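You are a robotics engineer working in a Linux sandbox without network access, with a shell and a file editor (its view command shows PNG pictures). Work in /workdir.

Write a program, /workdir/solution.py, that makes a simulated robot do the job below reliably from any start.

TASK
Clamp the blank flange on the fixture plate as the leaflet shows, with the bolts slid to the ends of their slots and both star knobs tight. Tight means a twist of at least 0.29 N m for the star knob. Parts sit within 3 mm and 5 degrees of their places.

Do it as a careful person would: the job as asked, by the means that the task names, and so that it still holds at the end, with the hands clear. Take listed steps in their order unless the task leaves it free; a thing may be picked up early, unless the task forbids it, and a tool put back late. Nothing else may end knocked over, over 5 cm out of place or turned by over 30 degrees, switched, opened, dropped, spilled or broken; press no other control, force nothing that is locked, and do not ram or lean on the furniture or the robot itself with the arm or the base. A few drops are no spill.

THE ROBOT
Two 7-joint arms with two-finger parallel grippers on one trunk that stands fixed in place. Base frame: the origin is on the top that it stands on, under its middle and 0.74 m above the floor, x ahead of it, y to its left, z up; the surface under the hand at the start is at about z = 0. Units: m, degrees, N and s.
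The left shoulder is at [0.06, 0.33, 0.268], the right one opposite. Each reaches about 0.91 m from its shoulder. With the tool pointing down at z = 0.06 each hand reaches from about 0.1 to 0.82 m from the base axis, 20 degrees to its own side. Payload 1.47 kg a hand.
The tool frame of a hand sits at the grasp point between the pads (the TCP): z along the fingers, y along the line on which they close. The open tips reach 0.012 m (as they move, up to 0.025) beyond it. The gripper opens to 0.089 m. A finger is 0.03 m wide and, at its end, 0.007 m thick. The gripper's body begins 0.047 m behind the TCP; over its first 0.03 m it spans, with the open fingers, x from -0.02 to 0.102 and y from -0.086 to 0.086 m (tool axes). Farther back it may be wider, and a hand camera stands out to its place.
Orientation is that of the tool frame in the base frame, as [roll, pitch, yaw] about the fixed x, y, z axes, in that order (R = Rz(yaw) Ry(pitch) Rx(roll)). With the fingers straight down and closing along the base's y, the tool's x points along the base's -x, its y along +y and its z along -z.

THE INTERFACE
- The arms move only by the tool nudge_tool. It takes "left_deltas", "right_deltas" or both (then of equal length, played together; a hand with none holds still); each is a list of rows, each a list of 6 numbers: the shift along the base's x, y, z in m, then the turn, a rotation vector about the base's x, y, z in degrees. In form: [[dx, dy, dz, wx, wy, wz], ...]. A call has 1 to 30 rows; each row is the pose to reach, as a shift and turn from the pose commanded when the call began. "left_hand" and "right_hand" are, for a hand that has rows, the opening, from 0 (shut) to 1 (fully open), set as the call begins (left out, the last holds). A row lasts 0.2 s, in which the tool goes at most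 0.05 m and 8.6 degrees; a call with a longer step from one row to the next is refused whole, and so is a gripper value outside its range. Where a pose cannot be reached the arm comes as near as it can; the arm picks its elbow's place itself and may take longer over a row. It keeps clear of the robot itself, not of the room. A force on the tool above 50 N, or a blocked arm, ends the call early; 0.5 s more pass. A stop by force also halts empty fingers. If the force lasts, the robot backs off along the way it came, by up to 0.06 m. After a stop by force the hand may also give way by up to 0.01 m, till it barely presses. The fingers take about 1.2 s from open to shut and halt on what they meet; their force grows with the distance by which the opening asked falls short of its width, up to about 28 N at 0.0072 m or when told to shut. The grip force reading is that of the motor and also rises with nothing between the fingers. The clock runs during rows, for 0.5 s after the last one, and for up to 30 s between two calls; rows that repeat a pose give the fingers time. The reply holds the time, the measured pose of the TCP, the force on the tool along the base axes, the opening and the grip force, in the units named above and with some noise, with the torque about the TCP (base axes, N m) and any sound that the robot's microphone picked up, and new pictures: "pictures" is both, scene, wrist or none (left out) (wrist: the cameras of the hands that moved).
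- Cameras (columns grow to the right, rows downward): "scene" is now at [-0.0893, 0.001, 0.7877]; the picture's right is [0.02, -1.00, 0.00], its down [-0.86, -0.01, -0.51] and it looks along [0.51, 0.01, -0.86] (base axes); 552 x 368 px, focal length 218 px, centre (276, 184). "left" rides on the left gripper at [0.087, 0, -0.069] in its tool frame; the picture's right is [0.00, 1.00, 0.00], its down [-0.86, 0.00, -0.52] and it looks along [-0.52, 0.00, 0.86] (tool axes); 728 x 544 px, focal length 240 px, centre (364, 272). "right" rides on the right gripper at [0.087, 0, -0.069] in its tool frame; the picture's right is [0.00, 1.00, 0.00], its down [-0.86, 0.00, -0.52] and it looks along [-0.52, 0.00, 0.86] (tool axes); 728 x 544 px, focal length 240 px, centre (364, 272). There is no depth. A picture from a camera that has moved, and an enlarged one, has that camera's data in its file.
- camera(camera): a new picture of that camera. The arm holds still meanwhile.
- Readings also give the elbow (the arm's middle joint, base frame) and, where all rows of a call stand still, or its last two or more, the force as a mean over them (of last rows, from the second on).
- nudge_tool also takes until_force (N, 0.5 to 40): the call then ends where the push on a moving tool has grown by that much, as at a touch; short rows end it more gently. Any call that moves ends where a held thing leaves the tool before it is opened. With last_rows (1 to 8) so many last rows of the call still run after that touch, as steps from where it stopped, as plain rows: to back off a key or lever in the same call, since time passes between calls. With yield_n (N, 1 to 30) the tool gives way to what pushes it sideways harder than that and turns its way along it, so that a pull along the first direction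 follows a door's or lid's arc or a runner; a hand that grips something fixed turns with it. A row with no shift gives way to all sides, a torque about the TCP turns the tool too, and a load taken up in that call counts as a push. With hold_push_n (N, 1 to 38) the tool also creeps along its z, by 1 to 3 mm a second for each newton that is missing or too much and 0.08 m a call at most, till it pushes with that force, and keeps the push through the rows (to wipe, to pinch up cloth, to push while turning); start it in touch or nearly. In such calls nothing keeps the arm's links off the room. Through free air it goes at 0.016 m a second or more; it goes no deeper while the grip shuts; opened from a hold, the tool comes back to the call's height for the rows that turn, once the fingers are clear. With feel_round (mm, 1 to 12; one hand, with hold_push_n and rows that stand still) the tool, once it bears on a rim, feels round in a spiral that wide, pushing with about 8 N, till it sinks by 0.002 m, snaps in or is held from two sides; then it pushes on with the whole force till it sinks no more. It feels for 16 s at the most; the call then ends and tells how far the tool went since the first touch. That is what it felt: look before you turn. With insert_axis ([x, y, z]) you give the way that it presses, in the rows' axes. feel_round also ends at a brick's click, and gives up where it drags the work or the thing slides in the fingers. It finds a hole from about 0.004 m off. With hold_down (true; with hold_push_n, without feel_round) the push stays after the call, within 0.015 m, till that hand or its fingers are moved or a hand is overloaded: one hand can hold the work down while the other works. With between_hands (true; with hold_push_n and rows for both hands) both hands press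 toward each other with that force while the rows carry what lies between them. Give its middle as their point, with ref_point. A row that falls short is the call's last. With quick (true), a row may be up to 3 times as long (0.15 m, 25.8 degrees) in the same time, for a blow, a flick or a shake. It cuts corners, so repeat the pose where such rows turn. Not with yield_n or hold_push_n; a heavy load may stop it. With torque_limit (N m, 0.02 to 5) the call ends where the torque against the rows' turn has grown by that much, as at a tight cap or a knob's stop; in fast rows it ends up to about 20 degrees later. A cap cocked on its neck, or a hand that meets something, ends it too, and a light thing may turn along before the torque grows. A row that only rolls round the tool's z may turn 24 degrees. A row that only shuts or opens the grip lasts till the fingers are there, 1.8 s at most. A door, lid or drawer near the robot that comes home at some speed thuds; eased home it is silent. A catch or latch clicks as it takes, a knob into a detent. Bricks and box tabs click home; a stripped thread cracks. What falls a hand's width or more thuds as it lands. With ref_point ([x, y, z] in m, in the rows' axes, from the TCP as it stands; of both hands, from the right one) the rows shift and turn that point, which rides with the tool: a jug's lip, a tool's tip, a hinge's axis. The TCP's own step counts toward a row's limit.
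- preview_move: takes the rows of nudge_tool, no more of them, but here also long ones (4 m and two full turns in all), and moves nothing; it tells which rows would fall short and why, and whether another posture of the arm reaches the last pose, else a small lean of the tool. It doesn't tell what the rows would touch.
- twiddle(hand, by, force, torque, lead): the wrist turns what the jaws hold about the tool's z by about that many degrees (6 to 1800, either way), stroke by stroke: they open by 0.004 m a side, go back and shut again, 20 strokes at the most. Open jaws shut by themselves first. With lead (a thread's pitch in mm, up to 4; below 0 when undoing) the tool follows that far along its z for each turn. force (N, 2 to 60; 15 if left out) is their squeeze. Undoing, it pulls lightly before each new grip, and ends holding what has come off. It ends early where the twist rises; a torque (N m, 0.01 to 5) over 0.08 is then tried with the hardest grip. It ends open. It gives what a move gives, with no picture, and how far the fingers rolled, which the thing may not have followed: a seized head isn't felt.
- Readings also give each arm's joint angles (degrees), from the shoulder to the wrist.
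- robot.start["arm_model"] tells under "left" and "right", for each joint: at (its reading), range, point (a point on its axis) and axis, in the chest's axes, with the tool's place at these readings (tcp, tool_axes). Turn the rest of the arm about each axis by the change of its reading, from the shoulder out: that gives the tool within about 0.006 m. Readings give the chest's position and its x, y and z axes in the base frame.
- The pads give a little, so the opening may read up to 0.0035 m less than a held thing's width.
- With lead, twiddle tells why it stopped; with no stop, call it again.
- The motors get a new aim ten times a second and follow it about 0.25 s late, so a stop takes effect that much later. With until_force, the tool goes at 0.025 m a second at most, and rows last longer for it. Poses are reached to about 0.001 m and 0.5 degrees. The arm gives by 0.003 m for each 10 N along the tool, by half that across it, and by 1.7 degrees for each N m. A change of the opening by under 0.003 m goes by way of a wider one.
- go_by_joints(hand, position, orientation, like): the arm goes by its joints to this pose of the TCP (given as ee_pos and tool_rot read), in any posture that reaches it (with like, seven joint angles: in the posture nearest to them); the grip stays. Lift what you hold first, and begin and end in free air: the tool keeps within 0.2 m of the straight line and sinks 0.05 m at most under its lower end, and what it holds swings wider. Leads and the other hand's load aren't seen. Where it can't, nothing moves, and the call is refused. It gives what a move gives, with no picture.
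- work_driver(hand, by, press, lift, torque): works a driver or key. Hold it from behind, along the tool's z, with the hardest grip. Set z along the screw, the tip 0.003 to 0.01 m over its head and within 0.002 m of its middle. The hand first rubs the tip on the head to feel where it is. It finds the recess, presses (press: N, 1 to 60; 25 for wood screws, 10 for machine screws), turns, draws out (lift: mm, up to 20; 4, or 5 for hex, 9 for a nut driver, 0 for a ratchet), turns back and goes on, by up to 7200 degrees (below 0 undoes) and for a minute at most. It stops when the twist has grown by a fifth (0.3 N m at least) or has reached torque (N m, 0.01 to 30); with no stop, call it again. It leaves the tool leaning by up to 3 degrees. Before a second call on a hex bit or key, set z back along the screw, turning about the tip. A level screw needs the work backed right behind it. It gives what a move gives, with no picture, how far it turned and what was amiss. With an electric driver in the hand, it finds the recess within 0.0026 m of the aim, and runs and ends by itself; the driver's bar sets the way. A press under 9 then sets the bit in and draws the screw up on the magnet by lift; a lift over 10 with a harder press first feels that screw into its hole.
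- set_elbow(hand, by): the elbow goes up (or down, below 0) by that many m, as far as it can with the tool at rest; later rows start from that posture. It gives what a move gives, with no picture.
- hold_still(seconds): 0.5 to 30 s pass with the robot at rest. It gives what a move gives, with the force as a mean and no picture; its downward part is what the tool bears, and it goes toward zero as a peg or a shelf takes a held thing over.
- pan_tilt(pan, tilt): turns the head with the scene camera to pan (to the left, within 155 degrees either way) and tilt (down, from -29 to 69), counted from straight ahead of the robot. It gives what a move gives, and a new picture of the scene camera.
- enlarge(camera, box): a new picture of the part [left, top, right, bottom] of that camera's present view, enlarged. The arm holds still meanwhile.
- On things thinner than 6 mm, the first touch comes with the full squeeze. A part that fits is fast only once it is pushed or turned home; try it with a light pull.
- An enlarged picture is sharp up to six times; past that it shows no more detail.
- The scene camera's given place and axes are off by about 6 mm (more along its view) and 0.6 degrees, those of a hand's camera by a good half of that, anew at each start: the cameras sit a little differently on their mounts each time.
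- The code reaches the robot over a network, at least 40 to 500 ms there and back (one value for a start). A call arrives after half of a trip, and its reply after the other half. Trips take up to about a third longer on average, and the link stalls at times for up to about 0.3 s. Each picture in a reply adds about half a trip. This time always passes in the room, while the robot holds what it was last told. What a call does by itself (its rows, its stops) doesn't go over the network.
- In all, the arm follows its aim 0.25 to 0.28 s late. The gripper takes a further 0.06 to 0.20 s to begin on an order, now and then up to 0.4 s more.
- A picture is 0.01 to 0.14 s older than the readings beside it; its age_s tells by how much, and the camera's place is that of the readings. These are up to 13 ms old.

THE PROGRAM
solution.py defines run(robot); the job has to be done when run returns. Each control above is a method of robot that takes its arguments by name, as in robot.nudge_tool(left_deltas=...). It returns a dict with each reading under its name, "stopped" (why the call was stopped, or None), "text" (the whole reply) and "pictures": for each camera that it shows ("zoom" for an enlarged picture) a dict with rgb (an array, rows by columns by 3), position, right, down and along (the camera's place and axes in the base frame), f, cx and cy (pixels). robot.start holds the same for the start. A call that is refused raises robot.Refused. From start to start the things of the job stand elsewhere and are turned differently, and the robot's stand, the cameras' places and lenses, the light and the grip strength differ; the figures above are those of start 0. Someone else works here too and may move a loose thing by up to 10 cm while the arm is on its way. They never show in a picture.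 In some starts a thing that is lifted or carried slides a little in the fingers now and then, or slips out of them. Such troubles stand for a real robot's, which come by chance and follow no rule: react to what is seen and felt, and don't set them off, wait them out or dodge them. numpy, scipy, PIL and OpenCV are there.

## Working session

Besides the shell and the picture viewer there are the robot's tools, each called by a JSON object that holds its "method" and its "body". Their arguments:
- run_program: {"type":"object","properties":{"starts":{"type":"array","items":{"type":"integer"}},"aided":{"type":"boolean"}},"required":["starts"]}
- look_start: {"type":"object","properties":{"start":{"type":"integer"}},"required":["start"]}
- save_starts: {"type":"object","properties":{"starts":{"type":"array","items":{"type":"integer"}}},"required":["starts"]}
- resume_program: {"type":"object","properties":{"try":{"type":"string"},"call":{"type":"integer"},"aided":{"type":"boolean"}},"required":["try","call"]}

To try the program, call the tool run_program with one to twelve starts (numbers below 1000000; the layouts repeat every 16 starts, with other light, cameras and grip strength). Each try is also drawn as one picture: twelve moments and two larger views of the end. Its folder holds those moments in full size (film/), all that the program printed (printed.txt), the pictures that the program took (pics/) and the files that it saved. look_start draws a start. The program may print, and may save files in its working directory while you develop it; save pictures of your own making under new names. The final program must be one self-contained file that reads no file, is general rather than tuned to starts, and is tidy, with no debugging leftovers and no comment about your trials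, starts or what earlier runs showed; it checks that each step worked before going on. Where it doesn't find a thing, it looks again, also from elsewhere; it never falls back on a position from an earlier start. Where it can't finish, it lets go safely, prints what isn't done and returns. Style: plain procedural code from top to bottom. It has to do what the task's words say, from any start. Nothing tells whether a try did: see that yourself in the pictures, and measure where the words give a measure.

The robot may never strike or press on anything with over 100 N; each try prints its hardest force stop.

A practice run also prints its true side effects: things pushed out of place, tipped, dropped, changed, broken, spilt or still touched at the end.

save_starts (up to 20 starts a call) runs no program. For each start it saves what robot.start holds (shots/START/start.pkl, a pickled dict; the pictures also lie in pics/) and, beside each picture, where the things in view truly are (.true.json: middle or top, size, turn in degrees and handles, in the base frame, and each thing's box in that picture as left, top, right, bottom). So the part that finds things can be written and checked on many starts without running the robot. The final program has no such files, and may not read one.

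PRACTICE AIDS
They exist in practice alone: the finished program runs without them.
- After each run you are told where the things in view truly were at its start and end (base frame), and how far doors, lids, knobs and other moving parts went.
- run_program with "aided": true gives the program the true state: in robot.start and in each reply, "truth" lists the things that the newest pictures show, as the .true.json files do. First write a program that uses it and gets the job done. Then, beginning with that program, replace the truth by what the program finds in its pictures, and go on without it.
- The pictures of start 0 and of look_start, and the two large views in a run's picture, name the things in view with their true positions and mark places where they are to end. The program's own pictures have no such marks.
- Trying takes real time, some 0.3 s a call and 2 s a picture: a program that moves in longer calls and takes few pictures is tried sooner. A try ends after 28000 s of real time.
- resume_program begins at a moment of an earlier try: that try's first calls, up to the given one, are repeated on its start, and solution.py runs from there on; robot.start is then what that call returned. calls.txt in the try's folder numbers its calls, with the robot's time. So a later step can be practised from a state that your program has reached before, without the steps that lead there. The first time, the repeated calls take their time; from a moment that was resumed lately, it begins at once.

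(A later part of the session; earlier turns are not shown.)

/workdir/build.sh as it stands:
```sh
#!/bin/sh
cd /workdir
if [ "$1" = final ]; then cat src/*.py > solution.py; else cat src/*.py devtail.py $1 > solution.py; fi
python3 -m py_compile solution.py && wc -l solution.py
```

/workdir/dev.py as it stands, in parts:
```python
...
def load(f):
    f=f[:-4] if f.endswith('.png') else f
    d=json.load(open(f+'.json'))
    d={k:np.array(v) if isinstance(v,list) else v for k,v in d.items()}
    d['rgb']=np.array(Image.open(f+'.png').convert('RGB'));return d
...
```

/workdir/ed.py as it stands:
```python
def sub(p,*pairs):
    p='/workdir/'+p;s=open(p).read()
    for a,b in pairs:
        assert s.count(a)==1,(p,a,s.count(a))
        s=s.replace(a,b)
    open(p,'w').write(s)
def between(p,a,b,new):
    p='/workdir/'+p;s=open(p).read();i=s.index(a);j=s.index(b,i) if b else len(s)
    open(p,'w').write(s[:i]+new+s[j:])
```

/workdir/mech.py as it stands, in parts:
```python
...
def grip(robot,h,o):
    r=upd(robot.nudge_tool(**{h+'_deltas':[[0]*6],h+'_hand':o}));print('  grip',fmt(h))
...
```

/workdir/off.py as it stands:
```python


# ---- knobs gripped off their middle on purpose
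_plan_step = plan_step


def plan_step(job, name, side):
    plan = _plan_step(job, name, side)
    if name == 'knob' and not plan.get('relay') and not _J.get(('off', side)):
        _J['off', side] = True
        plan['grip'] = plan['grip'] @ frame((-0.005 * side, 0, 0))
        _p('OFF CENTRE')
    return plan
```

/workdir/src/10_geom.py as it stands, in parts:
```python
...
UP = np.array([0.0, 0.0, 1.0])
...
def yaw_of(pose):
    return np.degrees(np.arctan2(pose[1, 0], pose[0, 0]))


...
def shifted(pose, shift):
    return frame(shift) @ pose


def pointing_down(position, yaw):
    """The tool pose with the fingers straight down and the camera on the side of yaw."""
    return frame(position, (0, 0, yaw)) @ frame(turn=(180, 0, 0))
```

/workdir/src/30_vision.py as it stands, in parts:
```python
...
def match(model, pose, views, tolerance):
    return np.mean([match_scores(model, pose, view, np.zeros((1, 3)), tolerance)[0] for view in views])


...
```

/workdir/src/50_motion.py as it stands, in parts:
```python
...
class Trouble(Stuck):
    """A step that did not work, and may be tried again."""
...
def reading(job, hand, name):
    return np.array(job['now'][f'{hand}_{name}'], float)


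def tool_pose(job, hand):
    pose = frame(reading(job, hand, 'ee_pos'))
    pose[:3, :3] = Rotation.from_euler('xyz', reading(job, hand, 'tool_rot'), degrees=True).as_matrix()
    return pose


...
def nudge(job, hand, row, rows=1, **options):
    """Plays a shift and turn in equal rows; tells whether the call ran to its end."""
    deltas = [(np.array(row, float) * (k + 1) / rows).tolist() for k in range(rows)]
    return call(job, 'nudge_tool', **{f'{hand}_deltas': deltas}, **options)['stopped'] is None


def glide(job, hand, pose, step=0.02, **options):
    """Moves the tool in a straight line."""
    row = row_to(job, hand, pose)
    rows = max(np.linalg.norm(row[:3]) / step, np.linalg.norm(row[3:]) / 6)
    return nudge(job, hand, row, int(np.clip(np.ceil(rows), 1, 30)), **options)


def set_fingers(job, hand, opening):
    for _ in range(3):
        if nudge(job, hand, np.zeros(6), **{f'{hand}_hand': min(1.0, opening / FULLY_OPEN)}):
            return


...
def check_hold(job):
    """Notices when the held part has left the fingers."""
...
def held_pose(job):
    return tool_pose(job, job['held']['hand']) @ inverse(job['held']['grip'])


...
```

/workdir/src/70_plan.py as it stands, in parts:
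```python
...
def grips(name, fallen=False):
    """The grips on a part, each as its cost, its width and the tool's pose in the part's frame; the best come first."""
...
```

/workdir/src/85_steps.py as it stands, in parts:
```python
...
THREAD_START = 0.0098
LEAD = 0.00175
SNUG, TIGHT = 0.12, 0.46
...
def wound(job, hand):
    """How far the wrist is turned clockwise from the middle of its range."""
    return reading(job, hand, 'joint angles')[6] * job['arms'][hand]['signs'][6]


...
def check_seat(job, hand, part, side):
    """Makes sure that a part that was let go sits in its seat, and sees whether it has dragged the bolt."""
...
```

{"method": "run_program", "body": {"starts": [6001,6002,6008,6010], "aided": true}}

```text
start 6001: the program ran to its end; ended at 769 s after 477 calls; force stops 0; side effects: none; picture: runs/040_start6001/film.png
truly, at the start (base frame, m): centring plug middle [0.209, 0.253, 0.023], turned -155.0 degrees; blank flange middle [0.092, 0.166, 0.016], turned -165.0 degrees; heel post middle [0.317, 0.424, 0.02], turned 14.0 degrees; slot bolt middle [0.159, -0.101, 0.039], turned 178.0 degrees; clamp strap middle [0.342, -0.191, 0.007], turned -143.0 degrees; thick washer middle [0.156, -0.019, 0.004], turned -170.0 degrees; heel post middle [0.302, 0.289, 0.02], turned 121.0 degrees; slot bolt middle [0.263, -0.157, 0.039], turned 85.0 degrees; clamp strap middle [0.092, 0.018, 0.007], turned -74.0 degrees; thick washer middle [0.179, -0.198, 0.004], turned 176.0 degrees; star knob middle [0.245, -0.296, 0.015], turned -90.0 degrees; star knob middle [0.237, -0.458, 0.015], turned -48.0 degrees; leaflet middle [0.557, 0.11, 0.133], turned -86.0 degrees; pin holder middle [0.215, 0.37, 0.011], turned -90.0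 degrees
truly, at the end (base frame, m): centring plug middle [0.29, 0.07, 0.043], turned -122.0 degrees; blank flange middle [0.29, 0.07, 0.06], turned -136.0 degrees; heel post middle [0.29, 0.198, 0.042], turned -46.0 degrees; slot bolt middle [0.289, -0.017, 0.052], turned 176.0 degrees; clamp strap middle [0.29, 0.166, 0.061], turned 90.0 degrees; thick washer middle [0.29, 0.157, 0.072], turned -172.0 degrees; heel post middle [0.29, -0.058, 0.042], turned 61.0 degrees; slot bolt middle [0.289, 0.157, 0.052], turned 87.0 degrees; clamp strap middle [0.29, -0.026, 0.061], turned -89.0 degrees; star knob middle [0.289, -0.017, 0.091], turned -96.0 degrees; star knob middle [0.289, 0.157, 0.091], turned 4.0 degrees
The flange is clamped and both knobs are tight.
cpu 56 MB 371

start 6002: the program ran to its end; ended at 791 s after 510 calls; force stops 0; side effects: none; picture: runs/040_start6002/film.png
truly, at the start (base frame, m): centring plug middle [0.34, 0.403, 0.023], turned 103.0 degrees; blank flange middle [0.394, 0.532, 0.016], turned -1.0 degrees; heel post middle [0.145, 0.176, 0.02], turned -36.0 degrees; slot bolt middle [0.427, -0.168, 0.039], turned -138.0 degrees; clamp strap middle [0.258, -0.202, 0.007], turned 120.0 degrees; thick washer middle [0.352, -0.244, 0.004], turned -88.0 degrees; heel post middle [0.427, 0.306, 0.02], turned 123.0 degrees; slot bolt middle [0.148, -0.194, 0.039], turned -84.0 degrees; clamp strap middle [0.568, -0.147, 0.007], turned -172.0 degrees; thick washer middle [0.478, -0.164, 0.004], turned 28.0 degrees; star knob middle [0.388, -0.056, 0.015], turned 151.0 degrees; star knob middle [0.195, -0.329, 0.015], turned 96.0 degrees; leaflet middle [0.594, 0.191, 0.133], turned -92.0 degrees; pin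 holder middle [0.265, 0.47, 0.011], turned -90.0 degrees
truly, at the end (base frame, m): centring plug middle [0.34, 0.17, 0.043], turned 74.0 degrees; blank flange middle [0.34, 0.17, 0.06], turned -64.0 degrees; heel post middle [0.34, 0.042, 0.042], turned -9.0 degrees; slot bolt middle [0.339, 0.257, 0.052], turned -3.0 degrees; clamp strap middle [0.339, 0.075, 0.061], turned -88.0 degrees; heel post middle [0.34, 0.298, 0.042], turned 34.0 degrees; clamp strap middle [0.34, 0.266, 0.061], turned 89.0 degrees; thick washer middle [0.34, 0.257, 0.072], turned 84.0 degrees; star knob middle [0.339, 0.257, 0.091], turned 74.0 degrees; star knob middle [0.339, 0.083, 0.091], turned 136.0 degrees; pin holder middle [0.265, 0.47, 0.011], turned -90.0 degrees
The flange is clamped and both knobs are tight.
cpu 55 MB 364

start 6008: the program ran to its end; ended at 865 s after 477 calls; force stops 0; side effects: none; picture: runs/040_start6008/film.png
truly, at the start (base frame, m): centring plug middle [0.259, 0.585, 0.023], turned -177.0 degrees; blank flange middle [0.48, 0.427, 0.016], turned -89.0 degrees; heel post middle [0.446, 0.106, 0.02], turned 174.0 degrees; slot bolt middle [0.094, 0.073, 0.039], turned 107.0 degrees; clamp strap middle [0.257, -0.24, 0.007], turned 91.0 degrees; thick washer middle [0.224, -0.002, 0.004], turned 147.0 degrees; heel post middle [0.182, 0.254, 0.02], turned 156.0 degrees; slot bolt middle [0.404, -0.052, 0.039], turned -34.0 degrees; clamp strap middle [0.081, -0.18, 0.007], turned -147.0 degrees; thick washer middle [0.165, -0.174, 0.004], turned -30.0 degrees; star knob middle [0.241, -0.097, 0.015], turned -68.0 degrees; star knob middle [0.383, -0.131, 0.015], turned -147.0 degrees; leaflet middle [0.596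, 0.083, 0.133], turned -94.0 degrees; pin holder middle [0.265, 0.42, 0.011], turned -90.0 degrees
truly, at the end (base frame, m): centring plug middle [0.34, 0.12, 0.043], turned 94.0 degrees; blank flange middle [0.34, 0.12, 0.06], turned -119.0 degrees; heel post middle [0.34, 0.248, 0.042], turned -59.0 degrees; slot bolt middle [0.339, 0.033, 0.052], turned 86.0 degrees; clamp strap middle [0.34, 0.215, 0.061], turned 88.0 degrees; thick washer middle [0.34, 0.207, 0.072], turned -124.0 degrees; heel post middle [0.34, -0.008, 0.042], turned -85.0 degrees; slot bolt middle [0.339, 0.207, 0.052], turned -93.0 degrees; clamp strap middle [0.34, 0.024, 0.061], turned -90.0 degrees; star knob middle [0.339, 0.207, 0.091], turned -109.0 degrees; star knob middle [0.339, 0.033, 0.091], turned 145.0 degrees; pin holder middle [0.265, 0.42, 0.011], turned -90.0 degrees
The flange is clamped and both knobs are tight.
cpu 45 MB 372

start 6010: the program ran to its end; ended at 755 s after 477 calls; force stops 0; side effects: none; picture: runs/040_start6010/film.png
truly, at the start (base frame, m): centring plug middle [0.132, -0.154, 0.023], turned -134.0 degrees; blank flange middle [0.387, 0.003, 0.016], turned -178.0 degrees; heel post middle [0.243, -0.07, 0.02], turned -71.0 degrees; slot bolt middle [0.257, -0.447, 0.039], turned -81.0 degrees; clamp strap middle [0.261, -0.727, 0.007], turned -97.0 degrees; thick washer middle [0.391, -0.454, 0.004], turned -35.0 degrees; heel post middle [0.433, 0.161, 0.02], turned 18.0 degrees; slot bolt middle [0.155, -0.437, 0.039], turned -65.0 degrees; clamp strap middle [0.069, -0.628, 0.007], turned -79.0 degrees; thick washer middle [0.361, -0.592, 0.004], turned -28.0 degrees; star knob middle [0.442, -0.701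, 0.015], turned 168.0 degrees; star knob middle [0.479, -0.514, 0.015], turned 158.0 degrees; leaflet middle [0.588, -0.172, 0.133], turned -85.0 degrees; pin holder middle [0.265, 0.07, 0.011], turned -90.0 degrees
truly, at the end (base frame, m): centring plug middle [0.34, -0.23, 0.043], turned 170.0 degrees; blank flange middle [0.34, -0.23, 0.06], turned 151.0 degrees; heel post middle [0.34, -0.102, 0.042], turned -161.0 degrees; slot bolt middle [0.34, -0.143, 0.052], turned -3.0 degrees; clamp strap middle [0.34, -0.326, 0.061], turned -91.0 degrees; thick washer middle [0.34, -0.143, 0.072], turned 82.0 degrees; heel post middle [0.34, -0.358, 0.042], turned -71.0 degrees; clamp strap middle [0.34, -0.135, 0.061], turned 90.0 degrees; thick washer middle [0.34, -0.317, 0.072], turned 92.0 degrees; star knob middle [0.34, -0.317, 0.091], turned -163.0 degrees; star knob middle [0.34, -0.143, 0.091], turned 131.0 degrees
The flange is clamped and both knobs are tight.
cpu 41 MB 384
```

```bash
cd /workdir && cat > t70.py <<'EOF'
import pickle, numpy as np,re,glob,sys
np.set_printoptions(precision=4, suppress=True, linewidth=220)
for d in sorted(glob.glob(sys.argv[1])):
    L=pickle.load(open(d+'/log.pkl','rb'));T=open(d+'/debug.txt').read()
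    T=T[T.index('===== knob'):]
    for n in map(int,re.findall(r'\[(\d+)\] lower True',T)):
        print(d,[l for l in T.split('\n') if 'measure_hold' in l and n-8<int(re.match(r'\[(\d+)',l)[1])<n][-1:])
        for i in range(n,n+int(sys.argv[2])):
            name,kw,r=L[i]
            if name!='nudge_tool': print('  ',i,name);continue
            h='left' if 'left_deltas' in kw else 'right'
            print('  ',i,round(r['time']-L[i-1][2].get('time',0),1),np.round(kw[h+'_deltas'][-1],4)[[2,5]],[k for k,v in kw.items() if 'deltas' not in k],r[h+'_ee_pos'],r[h+'_contact_force'],r[h+'_moment'][2],r[h+'_gripper_width'],(r['stopped'] or '')[:18])
EOF
python3 t70.py 'runs/040_*' 7
```

```text
runs/040_start6001 ['[296] measure_hold change [ 0.   0.1 -0. ] [-0.  -0.2 -0.1] err [-0.3 -0.1 -0.2] yaw 0.2 tilt 0.4/1']
   299 2.5 [-0.0102  0.    ] ['until_force'] [0.29, 0.1618, 0.1231] [0.3, 0.2, 0.0] -0.01 0.0452 stopped in row 9 (
   300 3.5 [  -0.0007 -149.1   ] ['torque_limit'] [0.2913, 0.157, 0.1225] [-0.9, -10.9, 5.5] 0.09 0.0452 
   301 2.0 [0. 0.] ['right_hand'] [0.2913, 0.1565, 0.1226] [0.3, 0.1, 0.0] -0.02 0.0618 
   302 3.0 [  0. 240.] [] [0.2907, 0.1619, 0.1225] [-0.1, -0.5, 0.1] -0.05 0.0618 
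   303 0.8 [-0.0002  0.0003] [] [0.2893, 0.1566, 0.1223] [-1.4, -0.2, 0.3] -0.02 0.0618 
   304 1.9 [0. 0.] ['right_hand'] [0.2893, 0.1567, 0.1225] [-0.2, -0.3, 0.7] 0.02 0.0447 
   305 3.0 [  -0.0011 -235.8   ] ['torque_limit'] [0.2891, 0.1572, 0.1214] [-1.9, 0.6, 0.3] 0.01 0.0447 
runs/040_start6001 ['[395] measure_hold change [ 0.1  0.  -0. ] [ 0.  -0.1 -0. ] err [ 0.2 -0.3 -0.5] yaw 0.1 tilt 0.2/1']
   398 2.5 [-0.0102  0.    ] ['until_force'] [0.2899, -0.0117, 0.1229] [-0.5, -0.5, 0.1] 0.0 0.0444 stopped in row 9 (
   399 3.1 [  -0.0008 -161.3   ] ['torque_limit'] [0.2897, -0.017, 0.1218] [-3.5, -14.1, 7.4] 0.09 0.0444 
   400 2.1 [0. 0.] ['right_hand'] [0.2898, -0.0184, 0.1217] [-0.3, -0.1, -0.1] 0.0 0.0616 
   401 2.8 [  0. 240.] [] [0.29, -0.0116, 0.1219] [0.5, 1.1, 0.5] 0.01 0.0616 
   402 0.8 [0.0004 0.0002] [] [0.2901, -0.0172, 0.1218] [0.1, -0.4, 0.2] 0.0 0.0616 
   403 2.0 [0. 0.] ['right_hand'] [0.2901, -0.0171, 0.1218] [-0.7, 0.3, -0.3] 0.02 0.0453 
   404 3.2 [  -0.0012 -240.7   ] ['torque_limit'] [0.2894, -0.0166, 0.1208] [-2.8, 1.0, 0.1] 0.05 0.0453 
runs/040_start6002 ['[317] measure_hold change [ 0.  -0.1 -0.1] [-0.  -0.  -0.1] err [-0.4  0.7 -0.3] yaw 0.4 tilt 0.1/0']
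   320 2.2 [-0.0102  0.    ] ['until_force'] [0.3353, 0.2604, 0.1218] [-1.9, 0.9, 0.6] 0.04 0.0453 stopped in row 8 (
   321 2.2 [  -0.0005 -108.7   ] ['torque_limit'] [0.3368, 0.2611, 0.1214] [1.9, -0.2, -0.7] 0.05 0.0453 
   322 1.2 [0. 0.] ['left_hand'] [0.3358, 0.261, 0.1213] [0.1, 0.5, -0.6] -0.01 0.0622 
   323 2.7 [  0. 240.] [] [0.335, 0.2612, 0.1204] [0.8, -0.8, -0.6] 0.03 0.0622 
   324 0.8 [0.0022 0.    ] [] [0.3403, 0.2562, 0.1233] [0.0, 0.0, 0.2] 0.01 0.0622 
   325 1.9 [0. 0.] ['left_hand'] [0.3373, 0.2562, 0.1233] [-8.5, -3.0, 4.3] 0.02 0.045 
   326 3.0 [  -0.0011 -226.8   ] ['torque_limit'] [0.3396, 0.2576, 0.1217] [-0.6, -0.9, 0.1] -0.01 0.045 
runs/040_start6002 ['[426] measure_hold change [ 0.  -0.1 -0. ] [-0.  -0.1 -0. ] err [-0.5  0.7 -0.3] yaw -0.0 tilt 0.1/0']
   429 2.3 [-0.0102  0.    ] ['until_force'] [0.3403, 0.0896, 0.1243] [-0.5, -0.2, 0.2] -0.02 0.0447 stopped in row 8 (
   430 3.4 [  -0.0008 -158.4   ] ['torque_limit'] [0.341, 0.0822, 0.1236] [-2.4, -14.6, 6.4] 0.11 0.0447 
   431 2.0 [0. 0.] ['right_hand'] [0.3407, 0.0812, 0.1237] [0.2, 0.3, -0.8] -0.02 0.0618 
   432 2.8 [  0. 240.] [] [0.3394, 0.0888, 0.1235] [0.4, 0.3, -0.9] 0.03 0.0618 
   433 0.9 [-0.0012 -0.0003] [] [0.341, 0.0836, 0.1225] [0.2, -0.5, 0.0] 0.0 0.0618 
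   434 1.9 [0. 0.] ['right_hand'] [0.3409, 0.0836, 0.1224] [0.0, 0.1, 0.3] -0.01 0.0448 
   435 3.2 [  -0.0012 -237.5   ] ['torque_limit'] [0.3386, 0.0846, 0.1213] [-2.7, 0.9, 0.6] 0.05 0.0448 
runs/040_start6008 ['[312] measure_hold change [ 0.   0.  -0.1] [-0.   0.1  0. ] err [0.5 0.1 0. ] yaw 0.3 tilt 0.3/0']
   315 2.4 [-0.0102  0.    ] ['until_force'] [0.3356, 0.2103, 0.1235] [-0.1, -0.3, 0.0] -0.01 0.0453 stopped in row 8 (
   316 2.4 [  -0.0006 -118.2   ] ['torque_limit'] [0.3354, 0.2103, 0.123] [2.0, 0.2, -0.6] 0.04 0.0453 
   317 1.5 [0. 0.] ['left_hand'] [0.335, 0.21, 0.1227] [0.5, -0.4, -0.2] -0.01 0.0623 
   318 3.0 [  0. 240.] [] [0.3351, 0.2108, 0.1228] [-0.2, 0.7, 1.2] 0.01 0.0623 
   319 1.0 [-0.0002 -0.0002] [] [0.3403, 0.2063, 0.1226] [-0.7, 0.5, -0.6] 0.0 0.0623 
   320 2.2 [0. 0.] ['left_hand'] [0.3362, 0.2066, 0.1229] [-11.3, -0.3, 5.4] 0.04 0.0451 
   321 3.2 [  -0.0011 -230.2   ] ['torque_limit'] [0.3365, 0.2068, 0.1204] [-8.1, 0.9, 3.7] 0.05 0.0451 
runs/040_start6008 ['[396] measure_hold change [ 0.  0. -0.] [0. 0. 0.] err [ 0.4  0.2 -0.5] yaw 0.2 tilt 0.2/1']
   399 2.3 [-0.0102  0.    ] ['until_force'] [0.3441, 0.0313, 0.1231] [-0.6, -0.5, 0.2] 0.01 0.0445 stopped in row 7 (
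   400 3.2 [  -0.0007 -141.5   ] ['torque_limit'] [0.3388, 0.0317, 0.1222] [-11.7, 2.9, 4.6] 0.08 0.0449 
   401 2.3 [0. 0.] ['left_hand'] [0.3377, 0.0323, 0.122] [0.3, 0.2, -1.0] -0.02 0.0614 
   402 3.2 [  0. 240.] [] [0.3439, 0.031, 0.1221] [-0.4, -0.1, 1.0] 0.04 0.0614 
   403 1.0 [ 0.0003 -0.    ] [] [0.3405, 0.0336, 0.1225] [-0.3, 0.2, 0.3] 0.01 0.0614 
   404 2.6 [0. 0.] ['left_hand'] [0.3405, 0.0337, 0.1225] [0.2, -0.3, 1.0] 0.03 0.0454 
   405 3.2 [  -0.0012 -239.7   ] ['torque_limit'] [0.3394, 0.0336, 0.1211] [-3.3, 0.1, 1.0] 0.05 0.0454 
runs/040_start6010 ['[303] measure_hold change [0. 0. 0.] [-0.   0.2 -0. ] err [-0.7 -0.6 -0.2] yaw -0.1 tilt 0.1/0']
   306 2.3 [-0.0102  0.    ] ['until_force'] [0.3373, -0.145, 0.1236] [-0.5, -0.3, 0.7] 0.03 0.0452 stopped in row 9 (
   307 2.9 [  -0.0006 -121.3   ] ['torque_limit'] [0.3387, -0.1426, 0.1234] [3.2, 7.0, -3.2] 0.07 0.0452 
   308 2.1 [0. 0.] ['right_hand'] [0.339, -0.1422, 0.1233] [-0.5, 0.9, -0.9] 0.03 0.0624 
   309 2.9 [  0. 240.] [] [0.3375, -0.145, 0.1234] [0.4, 0.8, 0.4] 0.02 0.0624 
   310 0.9 [-0.0009 -0.0003] [] [0.34, -0.1434, 0.1221] [0.0, 1.1, 0.3] 0.03 0.0624 
   311 2.2 [0. 0.] ['right_hand'] [0.3403, -0.1433, 0.1225] [0.5, 0.5, 0.3] -0.02 0.0447 
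   312 3.1 [  -0.0011 -235.9   ] ['torque_limit'] [0.3402, -0.1432, 0.1215] [-1.5, 1.3, -0.8] 0.03 0.0447 
runs/040_start6010 ['[381] measure_hold change [ 0.   0.  -0.1] [0.  0.  0.3] err [-0.1 -0.6 -0.2] yaw -0.5 tilt 0.2/0']
   384 2.1 [-0.0102  0.    ] ['until_force'] [0.3447, -0.3142, 0.1224] [0.3, 0.1, -0.3] 0.0 0.0444 stopped in row 7 (
   385 3.5 [  -0.0007 -151.9   ] ['torque_limit'] [0.3399, -0.3183, 0.1214] [-11.9, -15.0, 6.6] 0.04 0.0444 
   386 2.6 [0. 0.] ['right_hand'] [0.3386, -0.3196, 0.1214] [0.9, -0.2, 0.5] 0.0 0.0618 
   387 2.4 [  0. 180.] [] [0.3439, -0.3148, 0.1219] [0.6, 0.2, -0.3] 0.04 0.0618 
   388 0.9 [0.0005 0.0002] [] [0.3401, -0.3172, 0.1231] [0.1, -0.1, 0.1] 0.03 0.0618 
   389 2.1 [0. 0.] ['right_hand'] [0.3402, -0.3171, 0.1232] [0.7, 0.6, 0.3] -0.03 0.045 
   390 2.5 [  -0.0009 -177.1   ] ['torque_limit'] [0.3404, -0.3166, 0.1223] [-3.6, -0.9, 5.2] 0.04 0.045 
```

```bash
cd /workdir && cat > e.py <<'EOF'
from ed import *
between('src/85_steps.py','def screw_tight(job, seat):','def check_seat(','''def start_thread(job):
    """Turns the held knob onto its bolt, about its own axis, and tries with a light pull whether the thread has caught."""
    hand = job['held']['hand']
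    turn, axis = min(150 - wound(job, hand), 240), (held_pose(job) - tool_pose(job, hand))[:3, 3]
    nudge(job, hand, [0, 0, -LEAD * turn / 360, 0, 0, -turn], 30, torque_limit=SNUG, ref_point=axis.tolist())
    check_hold(job)
    down = tool_pose(job, hand)
    loose = nudge(job, hand, [0, 0, 0.008, 0, 0, 0], 16, until_force=3)
    check_hold(job)
    glide(job, hand, shifted(down, UP * 0.03 * loose))
    if loose:
        raise Trouble('the knob does not catch its thread')


def grip_anew(job, place):
    """Lets go of the knob, winds the wrist back, and grips the knob by its middle, with its foot at a place."""
    held, job['held'] = job['held'], None
    hand, (_, _, grip) = held['hand'], grips('knob')[0]
    set_fingers(job, hand, 0.062)
    glide(job, hand, pointing_down(place + UP * grip[2, 3], yaw_of(tool_pose(job, hand))))
    turn = (wound(job, hand) + 130) // 60 * 60
    nudge(job, hand, [0, 0, 0, 0, 0, turn], 1 + int(abs(turn) / 22))
    set_fingers(job, hand, 0)
    job['held'] = dict(held, grip=grip)
    check_hold(job)


def screw_tight(job, seat):
    """Turns the held knob down its bolt, stroke by stroke, and then tight."""
    hand, left = job['held']['hand'], np.clip((held_pose(job) - seat)[2, 3], 0, THREAD_START)
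    snug = left < 0.003
    if not snug:
        start_thread(job)
        left -= LEAD / 2
    for _ in range(16):
        grip_anew(job, seat[:3, 3] + UP * left)
        if not snug:
            turn, before = 125 - wound(job, hand), wound(job, hand)
            snug = not nudge(job, hand, [0, 0, -LEAD * turn / 360, 0, 0, -turn], int(np.ceil(turn / 20)), torque_limit=SNUG)
            left = max(left - LEAD * (wound(job, hand) - before) / 360, 0)
            check_hold(job)
        twists = [0, 0]
        while snug and wound(job, hand) < 150:
            nudge(job, hand, [0, 0, 0, 0, 0, -5])
            twists.append(abs(reading(job, hand, 'moment')[2]))
            if min(twists[-2:]) > TIGHT - 0.03 and np.mean(twists[-2:]) > TIGHT:
                return
            snug = len(twists) < 8 or np.mean(twists[-3:]) > SNUG / 2
    raise Trouble('the knob does not get tight')


''')
EOF
PYTHONPATH=. python3 e.py && ./build.sh off.py
```

```text
1969 solution.py
```

{"method": "run_program", "body": {"starts": [6000,6001,6002,6008,6010,6014], "aided": true}}

```text
start 6000: the program ran to its end; ended at 387 s after 217 calls; force stops 0; side effects: fx post0 on the floor; picture: runs/041_start6000/film.png
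truly, at the start (base frame, m): centring plug middle [0.177, 0.086, 0.023], turned 138.0 degrees; blank flange middle [0.459, 0.442, 0.016], turned 14.0 degrees; heel post middle [0.369, 0.296, 0.02], turned -12.0 degrees; slot bolt middle [0.362, -0.402, 0.039], turned -164.0 degrees; clamp strap middle [0.513, -0.228, 0.007], turned 117.0 degrees; thick washer middle [0.429, -0.09, 0.004], turned -49.0 degrees; heel post middle [0.194, 0.296, 0.02], turned -94.0 degrees; slot bolt middle [0.377, -0.215, 0.039], turned 136.0 degrees; clamp strap middle [0.363, -0.321, 0.007], turned -175.0 degrees; thick washer middle [0.509, -0.327, 0.004], turned 34.0 degrees; star knob middle [0.17, -0.248, 0.015], turned 35.0 degrees; star knob middle [0.198, -0.332, 0.015], turned -132.0 degrees; leaflet middle [0.607, 0.069, 0.133], turned -95.0 degrees; pin holder middle [0.265, 0.37, 0.011], turned -90.0 degrees
truly, at the end (base frame, m): centring plug middle [0.177, 0.085, 0.023], turned 138.0 degrees; blank flange middle [0.459, 0.442, 0.016], turned 14.0 degrees; slot bolt middle [0.34, -0.016, 0.051], turned -90.0 degrees; clamp strap middle [0.513, -0.228, 0.007], turned 117.0 degrees; heel post middle [0.194, 0.296, 0.02], turned -94.0 degrees; slot bolt middle [0.34, 0.157, 0.051], turned 180.0 degrees; clamp strap middle [0.363, -0.321, 0.007], turned -175.0 degrees; thick washer middle [0.509, -0.327, 0.004], turned 34.0 degrees; star knob middle [0.17, -0.248, 0.015], turned 35.0 degrees; star knob middle [0.198, -0.332, 0.015], turned -132.0 degrees
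the post is not where it was; trying again
Stopped: a post is not to be found.
Not done: post on the left, post on the right, plug, flange, strap on the left, strap on the right, washer on the left, washer on the right, knob on the left, knob on the right
cpu 79 MB 399

start 6001: the program ran to its end; ended at 761 s after 485 calls; force stops 0; side effects: none; picture: runs/041_start6001/film.png
truly, at the start (base frame, m): centring plug middle [0.209, 0.253, 0.023], turned -155.0 degrees; blank flange middle [0.092, 0.166, 0.016], turned -165.0 degrees; heel post middle [0.317, 0.424, 0.02], turned 14.0 degrees; slot bolt middle [0.159, -0.101, 0.039], turned 178.0 degrees; clamp strap middle [0.342, -0.191, 0.007], turned -143.0 degrees; thick washer middle [0.156, -0.019, 0.004], turned -170.0 degrees; heel post middle [0.302, 0.289, 0.02], turned 121.0 degrees; slot bolt middle [0.263, -0.157, 0.039], turned 85.0 degrees; clamp strap middle [0.092, 0.018, 0.007], turned -74.0 degrees; thick washer middle [0.179, -0.198, 0.004], turned 176.0 degrees; star knob middle [0.245, -0.296, 0.015], turned -90.0 degrees; star knob middle [0.237, -0.458, 0.015], turned -48.0 degrees; leaflet middle [0.557, 0.11, 0.133], turned -86.0 degrees; pin holder middle [0.215, 0.37, 0.011], turned -90.0 degrees
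truly, at the end (base frame, m): centring plug middle [0.29, 0.07, 0.043], turned -125.0 degrees; blank flange middle [0.29, 0.07, 0.06], turned -134.0 degrees; heel post middle [0.29, 0.198, 0.042], turned -74.0 degrees; clamp strap middle [0.29, 0.166, 0.061], turned 90.0 degrees; thick washer middle [0.29, 0.157, 0.072], turned -171.0 degrees; heel post middle [0.29, -0.058, 0.042], turned 61.0 degrees; slot bolt middle [0.289, 0.157, 0.052], turned 87.0 degrees; clamp strap middle [0.29, -0.026, 0.061], turned -91.0 degrees; star knob middle [0.289, -0.017, 0.091], turned -111.0 degrees; star knob middle [0.289, 0.157, 0.091], turned 11.0 degrees
The flange is clamped and both knobs are tight.
cpu 52 MB 368

start 6002: the program ran to its end; ended at 918 s after 577 calls; force stops 0; side effects: none; picture: runs/041_start6002/film.png
truly, at the start (base frame, m): centring plug middle [0.34, 0.403, 0.023], turned 103.0 degrees; blank flange middle [0.394, 0.532, 0.016], turned -1.0 degrees; heel post middle [0.145, 0.176, 0.02], turned -36.0 degrees; slot bolt middle [0.427, -0.168, 0.039], turned -138.0 degrees; clamp strap middle [0.258, -0.202, 0.007], turned 120.0 degrees; thick washer middle [0.352, -0.244, 0.004], turned -88.0 degrees; heel post middle [0.427, 0.306, 0.02], turned 123.0 degrees; slot bolt middle [0.148, -0.194, 0.039], turned -84.0 degrees; clamp strap middle [0.568, -0.147, 0.007], turned -172.0 degrees; thick washer middle [0.478, -0.164, 0.004], turned 28.0 degrees; star knob middle [0.388, -0.056, 0.015], turned 151.0 degrees; star knob middle [0.195, -0.329, 0.015], turned 96.0 degrees; leaflet middle [0.594, 0.191, 0.133], turned -92.0 degrees; pin holder middle [0.265, 0.47, 0.011], turned -90.0 degrees
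truly, at the end (base frame, m): centring plug middle [0.34, 0.17, 0.043], turned 76.0 degrees; blank flange middle [0.34, 0.17, 0.06], turned -61.0 degrees; heel post middle [0.34, 0.042, 0.042], turned 5.0 degrees; clamp strap middle [0.34, 0.074, 0.061], turned -90.0 degrees; heel post middle [0.34, 0.298, 0.042], turned 37.0 degrees; clamp strap middle [0.34, 0.266, 0.061], turned 90.0 degrees; thick washer middle [0.34, 0.258, 0.072], turned 87.0 degrees; star knob middle [0.34, 0.258, 0.091], turned 112.0 degrees; star knob middle [0.34, 0.083, 0.091], turned 171.0 degrees; pin holder middle [0.265, 0.47, 0.011], turned -90.0 degrees
the bolt is not where it was; trying again
The flange is clamped and both knobs are tight.
cpu 54 MB 366

start 6008: the program ran to its end; ended at 897 s after 493 calls; force stops 0; side effects: none; picture: runs/041_start6008/film.png
truly, at the start (base frame, m): centring plug middle [0.259, 0.585, 0.023], turned -177.0 degrees; blank flange middle [0.48, 0.427, 0.016], turned -89.0 degrees; heel post middle [0.446, 0.106, 0.02], turned 174.0 degrees; slot bolt middle [0.094, 0.073, 0.039], turned 107.0 degrees; clamp strap middle [0.257, -0.24, 0.007], turned 91.0 degrees; thick washer middle [0.224, -0.002, 0.004], turned 147.0 degrees; heel post middle [0.182, 0.254, 0.02], turned 156.0 degrees; slot bolt middle [0.404, -0.052, 0.039], turned -34.0 degrees; clamp strap middle [0.081, -0.18, 0.007], turned -147.0 degrees; thick washer middle [0.165, -0.174, 0.004], turned -30.0 degrees; star knob middle [0.241, -0.097, 0.015], turned -68.0 degrees; star knob middle [0.383, -0.131, 0.015], turned -147.0 degrees; leaflet middle [0.596, 0.083, 0.133], turned -94.0 degrees; pin holder middle [0.265, 0.42, 0.011],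 turned -90.0 degrees
truly, at the end (base frame, m): centring plug middle [0.34, 0.12, 0.043], turned 95.0 degrees; blank flange middle [0.34, 0.12, 0.06], turned -119.0 degrees; heel post middle [0.34, 0.248, 0.042], turned -66.0 degrees; slot bolt middle [0.339, 0.033, 0.052], turned 86.0 degrees; clamp strap middle [0.34, 0.216, 0.061], turned 89.0 degrees; thick washer middle [0.34, 0.207, 0.072], turned -125.0 degrees; heel post middle [0.34, -0.008, 0.042], turned -84.0 degrees; slot bolt middle [0.339, 0.207, 0.052], turned -93.0 degrees; clamp strap middle [0.34, 0.024, 0.061], turned -90.0 degrees; star knob middle [0.339, 0.207, 0.091], turned -111.0 degrees; star knob middle [0.339, 0.033, 0.091], turned 134.0 degrees; pin holder middle [0.265, 0.42, 0.011], turned -90.0 degrees
The flange is clamped and both knobs are tight.
cpu 42 MB 371

start 6010: the program ran to its end; ended at 797 s after 507 calls; force stops 0; side effects: none; picture: runs/041_start6010/film.png
truly, at the start (base frame, m): centring plug middle [0.132, -0.154, 0.023], turned -134.0 degrees; blank flange middle [0.387, 0.003, 0.016], turned -178.0 degrees; heel post middle [0.243, -0.07, 0.02], turned -71.0 degrees; slot bolt middle [0.257, -0.447, 0.039], turned -81.0 degrees; clamp strap middle [0.261, -0.727, 0.007], turned -97.0 degrees; thick washer middle [0.391, -0.454, 0.004], turned -35.0 degrees; heel post middle [0.433, 0.161, 0.02], turned 18.0 degrees; slot bolt middle [0.155, -0.437, 0.039], turned -65.0 degrees; clamp strap middle [0.069, -0.628, 0.007], turned -79.0 degrees; thick washer middle [0.361, -0.592, 0.004], turned -28.0 degrees; star knob middle [0.442, -0.701, 0.015], turned 168.0 degrees; star knob middle [0.479, -0.514, 0.015], turned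 158.0 degrees; leaflet middle [0.588, -0.172, 0.133], turned -85.0 degrees; pin holder middle [0.265, 0.07, 0.011], turned -90.0 degrees
truly, at the end (base frame, m): centring plug middle [0.34, -0.23, 0.043], turned 167.0 degrees; blank flange middle [0.34, -0.23, 0.06], turned 151.0 degrees; heel post middle [0.34, -0.102, 0.042], turned -161.0 degrees; slot bolt middle [0.34, -0.144, 0.052], turned 0.0 degrees; clamp strap middle [0.34, -0.326, 0.061], turned -91.0 degrees; thick washer middle [0.34, -0.144, 0.072], turned 77.0 degrees; heel post middle [0.34, -0.358, 0.042], turned -71.0 degrees; clamp strap middle [0.34, -0.135, 0.061], turned 91.0 degrees; thick washer middle [0.34, -0.317, 0.072], turned 92.0 degrees; star knob middle [0.34, -0.317, 0.091], turned -137.0 degrees; star knob middle [0.34, -0.144, 0.091], turned 138.0 degrees
The flange is clamped and both knobs are tight.
cpu 38 MB 383

start 6014: the program ran to its end; ended at 926 s after 600 calls; force stops 0; side effects: none; picture: runs/041_start6014/film.png
truly, at the start (base frame, m): centring plug middle [0.174, 0.095, 0.023], turned -125.0 degrees; blank flange middle [0.508, 0.38, 0.016], turned -95.0 degrees; heel post middle [0.406, 0.475, 0.02], turned 162.0 degrees; slot bolt middle [0.41, -0.262, 0.039], turned -175.0 degrees; clamp strap middle [0.381, -0.175, 0.007], turned 43.0 degrees; thick washer middle [0.212, -0.061, 0.004], turned 172.0 degrees; heel post middle [0.495, 0.271, 0.02], turned 20.0 degrees; slot bolt middle [0.154, -0.315, 0.039], turned -70.0 degrees; clamp strap middle [0.126, -0.002, 0.007], turned 70.0 degrees; thick washer middle [0.231, -0.309, 0.004], turned -161.0 degrees; star knob middle [0.197, -0.137, 0.015], turned -109.0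 degrees; star knob middle [0.507, -0.289, 0.015], turned 50.0 degrees; leaflet middle [0.6, 0.008, 0.133], turned -90.0 degrees; pin holder middle [0.265, 0.37, 0.011], turned -90.0 degrees
truly, at the end (base frame, m): centring plug middle [0.34, 0.07, 0.043], turned -94.0 degrees; blank flange middle [0.34, 0.07, 0.06], turned -125.0 degrees; heel post middle [0.34, -0.058, 0.042], turned 74.0 degrees; slot bolt middle [0.339, 0.157, 0.052], turned -93.0 degrees; clamp strap middle [0.339, 0.166, 0.061], turned 89.0 degrees; thick washer middle [0.339, 0.158, 0.072], turned 143.0 degrees; heel post middle [0.34, 0.198, 0.042], turned -33.0 degrees; clamp strap middle [0.34, -0.026, 0.061], turned -90.0 degrees; star knob middle [0.34, -0.017, 0.091], turned 139.0 degrees; star knob middle [0.339, 0.157, 0.091], turned 74.0 degrees
the bolt does not go into its place; trying again
the strap is not where it was; trying again
The flange is clamped and both knobs are tight.
cpu 47 MB 374
```

```bash
cd /workdir && ls && ls runs | tail -20 && python3 t70.py 'runs/041_*' 8 | tail -80
```

```text
__pycache__
a.txt
b.txt
base.py
build.sh
cal0.npy
cal0pic.npy
cal0tool.npy
cal16.pkl
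core.py
data.py
dev.py
devrun.py
devtail.py
drop.py
drop2.py
drop3.py
drop4.py
e.py
ed.py
exp.py
exp1.py
fit2.py
fit3.py
fitplate.py
kin0.py
lay.py
mech.py
mont.py
off.py
old
over.py
p.out
pics
rp.py
runs
sample_poses.pkl
sh.py
shots
slides.py
solution.py
src
start0
stats.py
t.txt
t1.py
t10.py
t11.py
t12.py
t2.py
t20.py
t21.py
t22.py
t23.py
t24.py
t25.py
t26.py
t27.py
t28.py
t29.py
t3.py
t30.py
t31.py
t32.py
t33.py
t34.py
t35.py
t36.py
t37.py
t38.py
t39.py
t4.py
t40.py
t41.py
t42.py
t43.py
t44.py
t45.py
t46.py
t47.py
t48.py
t49.py
t5.py
t50.py
t51.py
t52.py
t53.py
t54.py
t55.py
t56.py
t57.py
t58.py
t59.py
t6.py
t60.py
t61.py
t62.py
t63.py
t64.py
t65.py
t66.py
t67.py
t68.py
t69.py
t7.py
t70.py
t8.py
t9.py
unused.py
038_start6006
038_start6007
039_start6008
039_start6009
039_start6010
039_start6011
039_start6012
039_start6013
039_start6014
039_start6015
040_start6001
040_start6002
040_start6008
040_start6010
041_start6000
041_start6001
041_start6002
041_start6008
041_start6010
041_start6014Traceback (most recent call last):
  File "/workdir/t70.py", line 5, in <module>
    T=T[T.index('===== knob'):]
        ~~~~~~~^^^^^^^^^^^^^^
ValueError: substring not found
```

```bash
cd /workdir && ls runs/041_start6000 && cat runs/041_start6000/printed.txt && tail -80 runs/041_start6000/debug.txt | cut -c1-220
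```

```text
calls.txt
debug.txt
film
film.png
log.pkl
pics
printed.txt
snap.pkl
solution.py
the post is not where it was; trying again
Stopped: a post is not to be found.
Not done: post on the left, post on the right, plug, flange, strap on the left, strap on the right, washer on the left, washer on the right, knob on the left, knob on the right
cpu 79 MB 399
[51] calibrate [0.3399 0.0699] -0.02 score 0.60
[51] detect flange(0.459,0.441,0) 1.14 strap(0.363,-0.321,0) 1.08 plug(0.177,0.086,0) 1.07 holder(0.265,0.370,0) 1.07 strap(0.513,-0.228,0) 0.94 knob(0.198,-0.332,0) 0.91 knob(0.170,-0.248,0) 0.89 washer(0.508,-0.327,0) 
[51] ===== bolt 1 t 76.1
[51] plan_step right cost 0.5 relay None width 0.012 open 0.026 to 0 at [ 0.3771 -0.2144  0.    ] pitch 0 yaw 75
[55] confirm True 1.24 moved [-0.  -0.7 -0. ] err [ 0.1 -0.1  0. ] yaw 0.5 tilt 0.0/0
[59] take width 0.0115 z 0.0752 F [0.2 0.1 0.3]
[61] measure_hold change [-0.1 -0.1  0.1] [ 0.  -0.2  0. ] err [-0.6 -0.7  0.3] yaw 0.8 tilt 0.4/1
[65] measure_hold change [ 0.1 -0.   0.1] [-0.   0.1  0. ] err [-0.1 -1.  -0.3] yaw 0.2 tilt 0.1/0
[68] push_to left [ 0.2 -1.1 -3.1] F [-0.7  0.4  0.1] stop
[68] lower True off [ 0.   0.5 -0.2]
[69] push_to left [ 0.   0.7 -0.1] F [ 0.  -0.5  0.1] 
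[70] nudge row [26.  -0.1  0. ] at [297.7 156.3  87. ] F [ 0.4 -0.1  0.2] free True
[71] nudge row [26.  -0.   0.1] at [324.  155.8  87.1] F [-0.1  0.1  0.9] free True
[72] nudge row [20.9  0.   0.3] at [341.6 156.1  87.5] F [-5.3 -1.2  0.1] free True
[75] measure_on_plate bolt score 0.55 [0.3398 0.1562 0.012 ] err [-0.2 -0.8 -0. ] yaw 0.2 tilt 0.0/0
[75] check_seat [-0.1 -0.7 -0. ]
[75] ===== bolt -1 t 126.0
[75] plan_step right cost 0.5 relay None width 0.012 open 0.026 to 0 at [ 0.3621 -0.402  -0.    ] pitch 0 yaw 75
[79] confirm True 1.38 moved [-0.6 -0.4 -0. ] err [-0.5 -0.4 -0. ] yaw 0.0 tilt 0.0/0
[83] take width 0.0119 z 0.075 F [-0.7  0.4  0.2]
[85] measure_hold change [0.  0.1 0. ] [-0.   0.1  0. ] err [-0.6  0.1 -0.4] yaw -0.1 tilt 0.1/0
[89] measure_hold change [0. 0. 0.] [-0.   0.1 -0.1] err [-0.1 -0.9  0. ] yaw -0.0 tilt 0.2/1
[92] push_to left [-0.2  0.3 -2.8] F [-0.4  0.2  0.2] stop
[92] lower True off [-0.4 -1.  -0.4]
[93] push_to left [ 0.  -0.   0.1] F [ 0.3 -0.7 -0.8] 
[94] nudge row [26.  -0.1 -0.2] at [296.5 -16.8  87. ] F [-0.8 -0.1  3. ] free True
[95] nudge row [26.  -0.   0.9] at [323.1 -16.7  87.1] F [ 0.  -1.2  0. ] free True
[96] nudge row [22.2 -0.2 -0. ] at [341.7 -16.6  87. ] F [-1.9 -1.3  0.4] free False
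[99] measure_on_plate bolt score 0.65 [ 0.3397 -0.0168  0.012 ] err [-0.3 -0.8  0. ] yaw 0.5 tilt 0.0/0
[99] check_seat [-0.1  0.3 -0. ]
[99] ===== post 1 t 163.9
[99] plan_step left cost 0.9 relay None width 0.024 open 0.038 to 0 at [ 0.3687  0.2958 -0.    ] pitch 0 yaw -45
[105] confirm True 1.65 moved [ 0.2  0.3 -0. ] err [-0.1  0.2 -0.6] yaw 0.1 tilt 0.0/0
[109] take width 0.0238 z 0.0426 F [ 0.  -0.3  0.4]
[111] measure_hold change [-0.1  0.  -0.6] [ 0.   0.1 -0. ] err [-0.4 -0.1  0. ] yaw 0.0 tilt 0.3/1
[112] check_hold raises Trouble the post is not where it was
[112] lower raises Trouble the post is not where it was
[112] try_step raises Trouble the post is not where it was
[113]    stop go_by_joints {'hand': 'left'} stopped (left hand): the held thing left the tool; the commanded pose is now the measured one []
[120] detect nothing
[120] detect nothing
[120] find_again last [0.3401 0.1982 0.0956]
[147] detect nothing
[147] detect nothing
[161] measure_on_plate post score 0.05 [ 0.3246 -0.0408  0.0618] err [ 129.4 -320.8   30.8] yaw 0.5 tilt 124.6/0
[171] measure_on_plate post score 0.08 [0.3883 0.1668 0.0554] err [ 193.9 -109.9   37.1] yaw -0.5 tilt 84.7/0
[171] search_plate missing 1
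[190] detect nothing
[190] detect nothing
[204] measure_on_plate post score 0.03 [ 0.3229 -0.0404  0.0628] err [ 128.9 -320.3   31.8] yaw 0.4 tilt 124.2/0
[214] measure_on_plate post score 0.08 [0.3885 0.1668 0.0552] err [ 194.4 -109.9   36.6] yaw -0.2 tilt 85.7/0
[214] search_plate missing 1
[214] try_step raises Stuck a post is not to be found
[214] fit_part raises Stuck a post is not to be found
```

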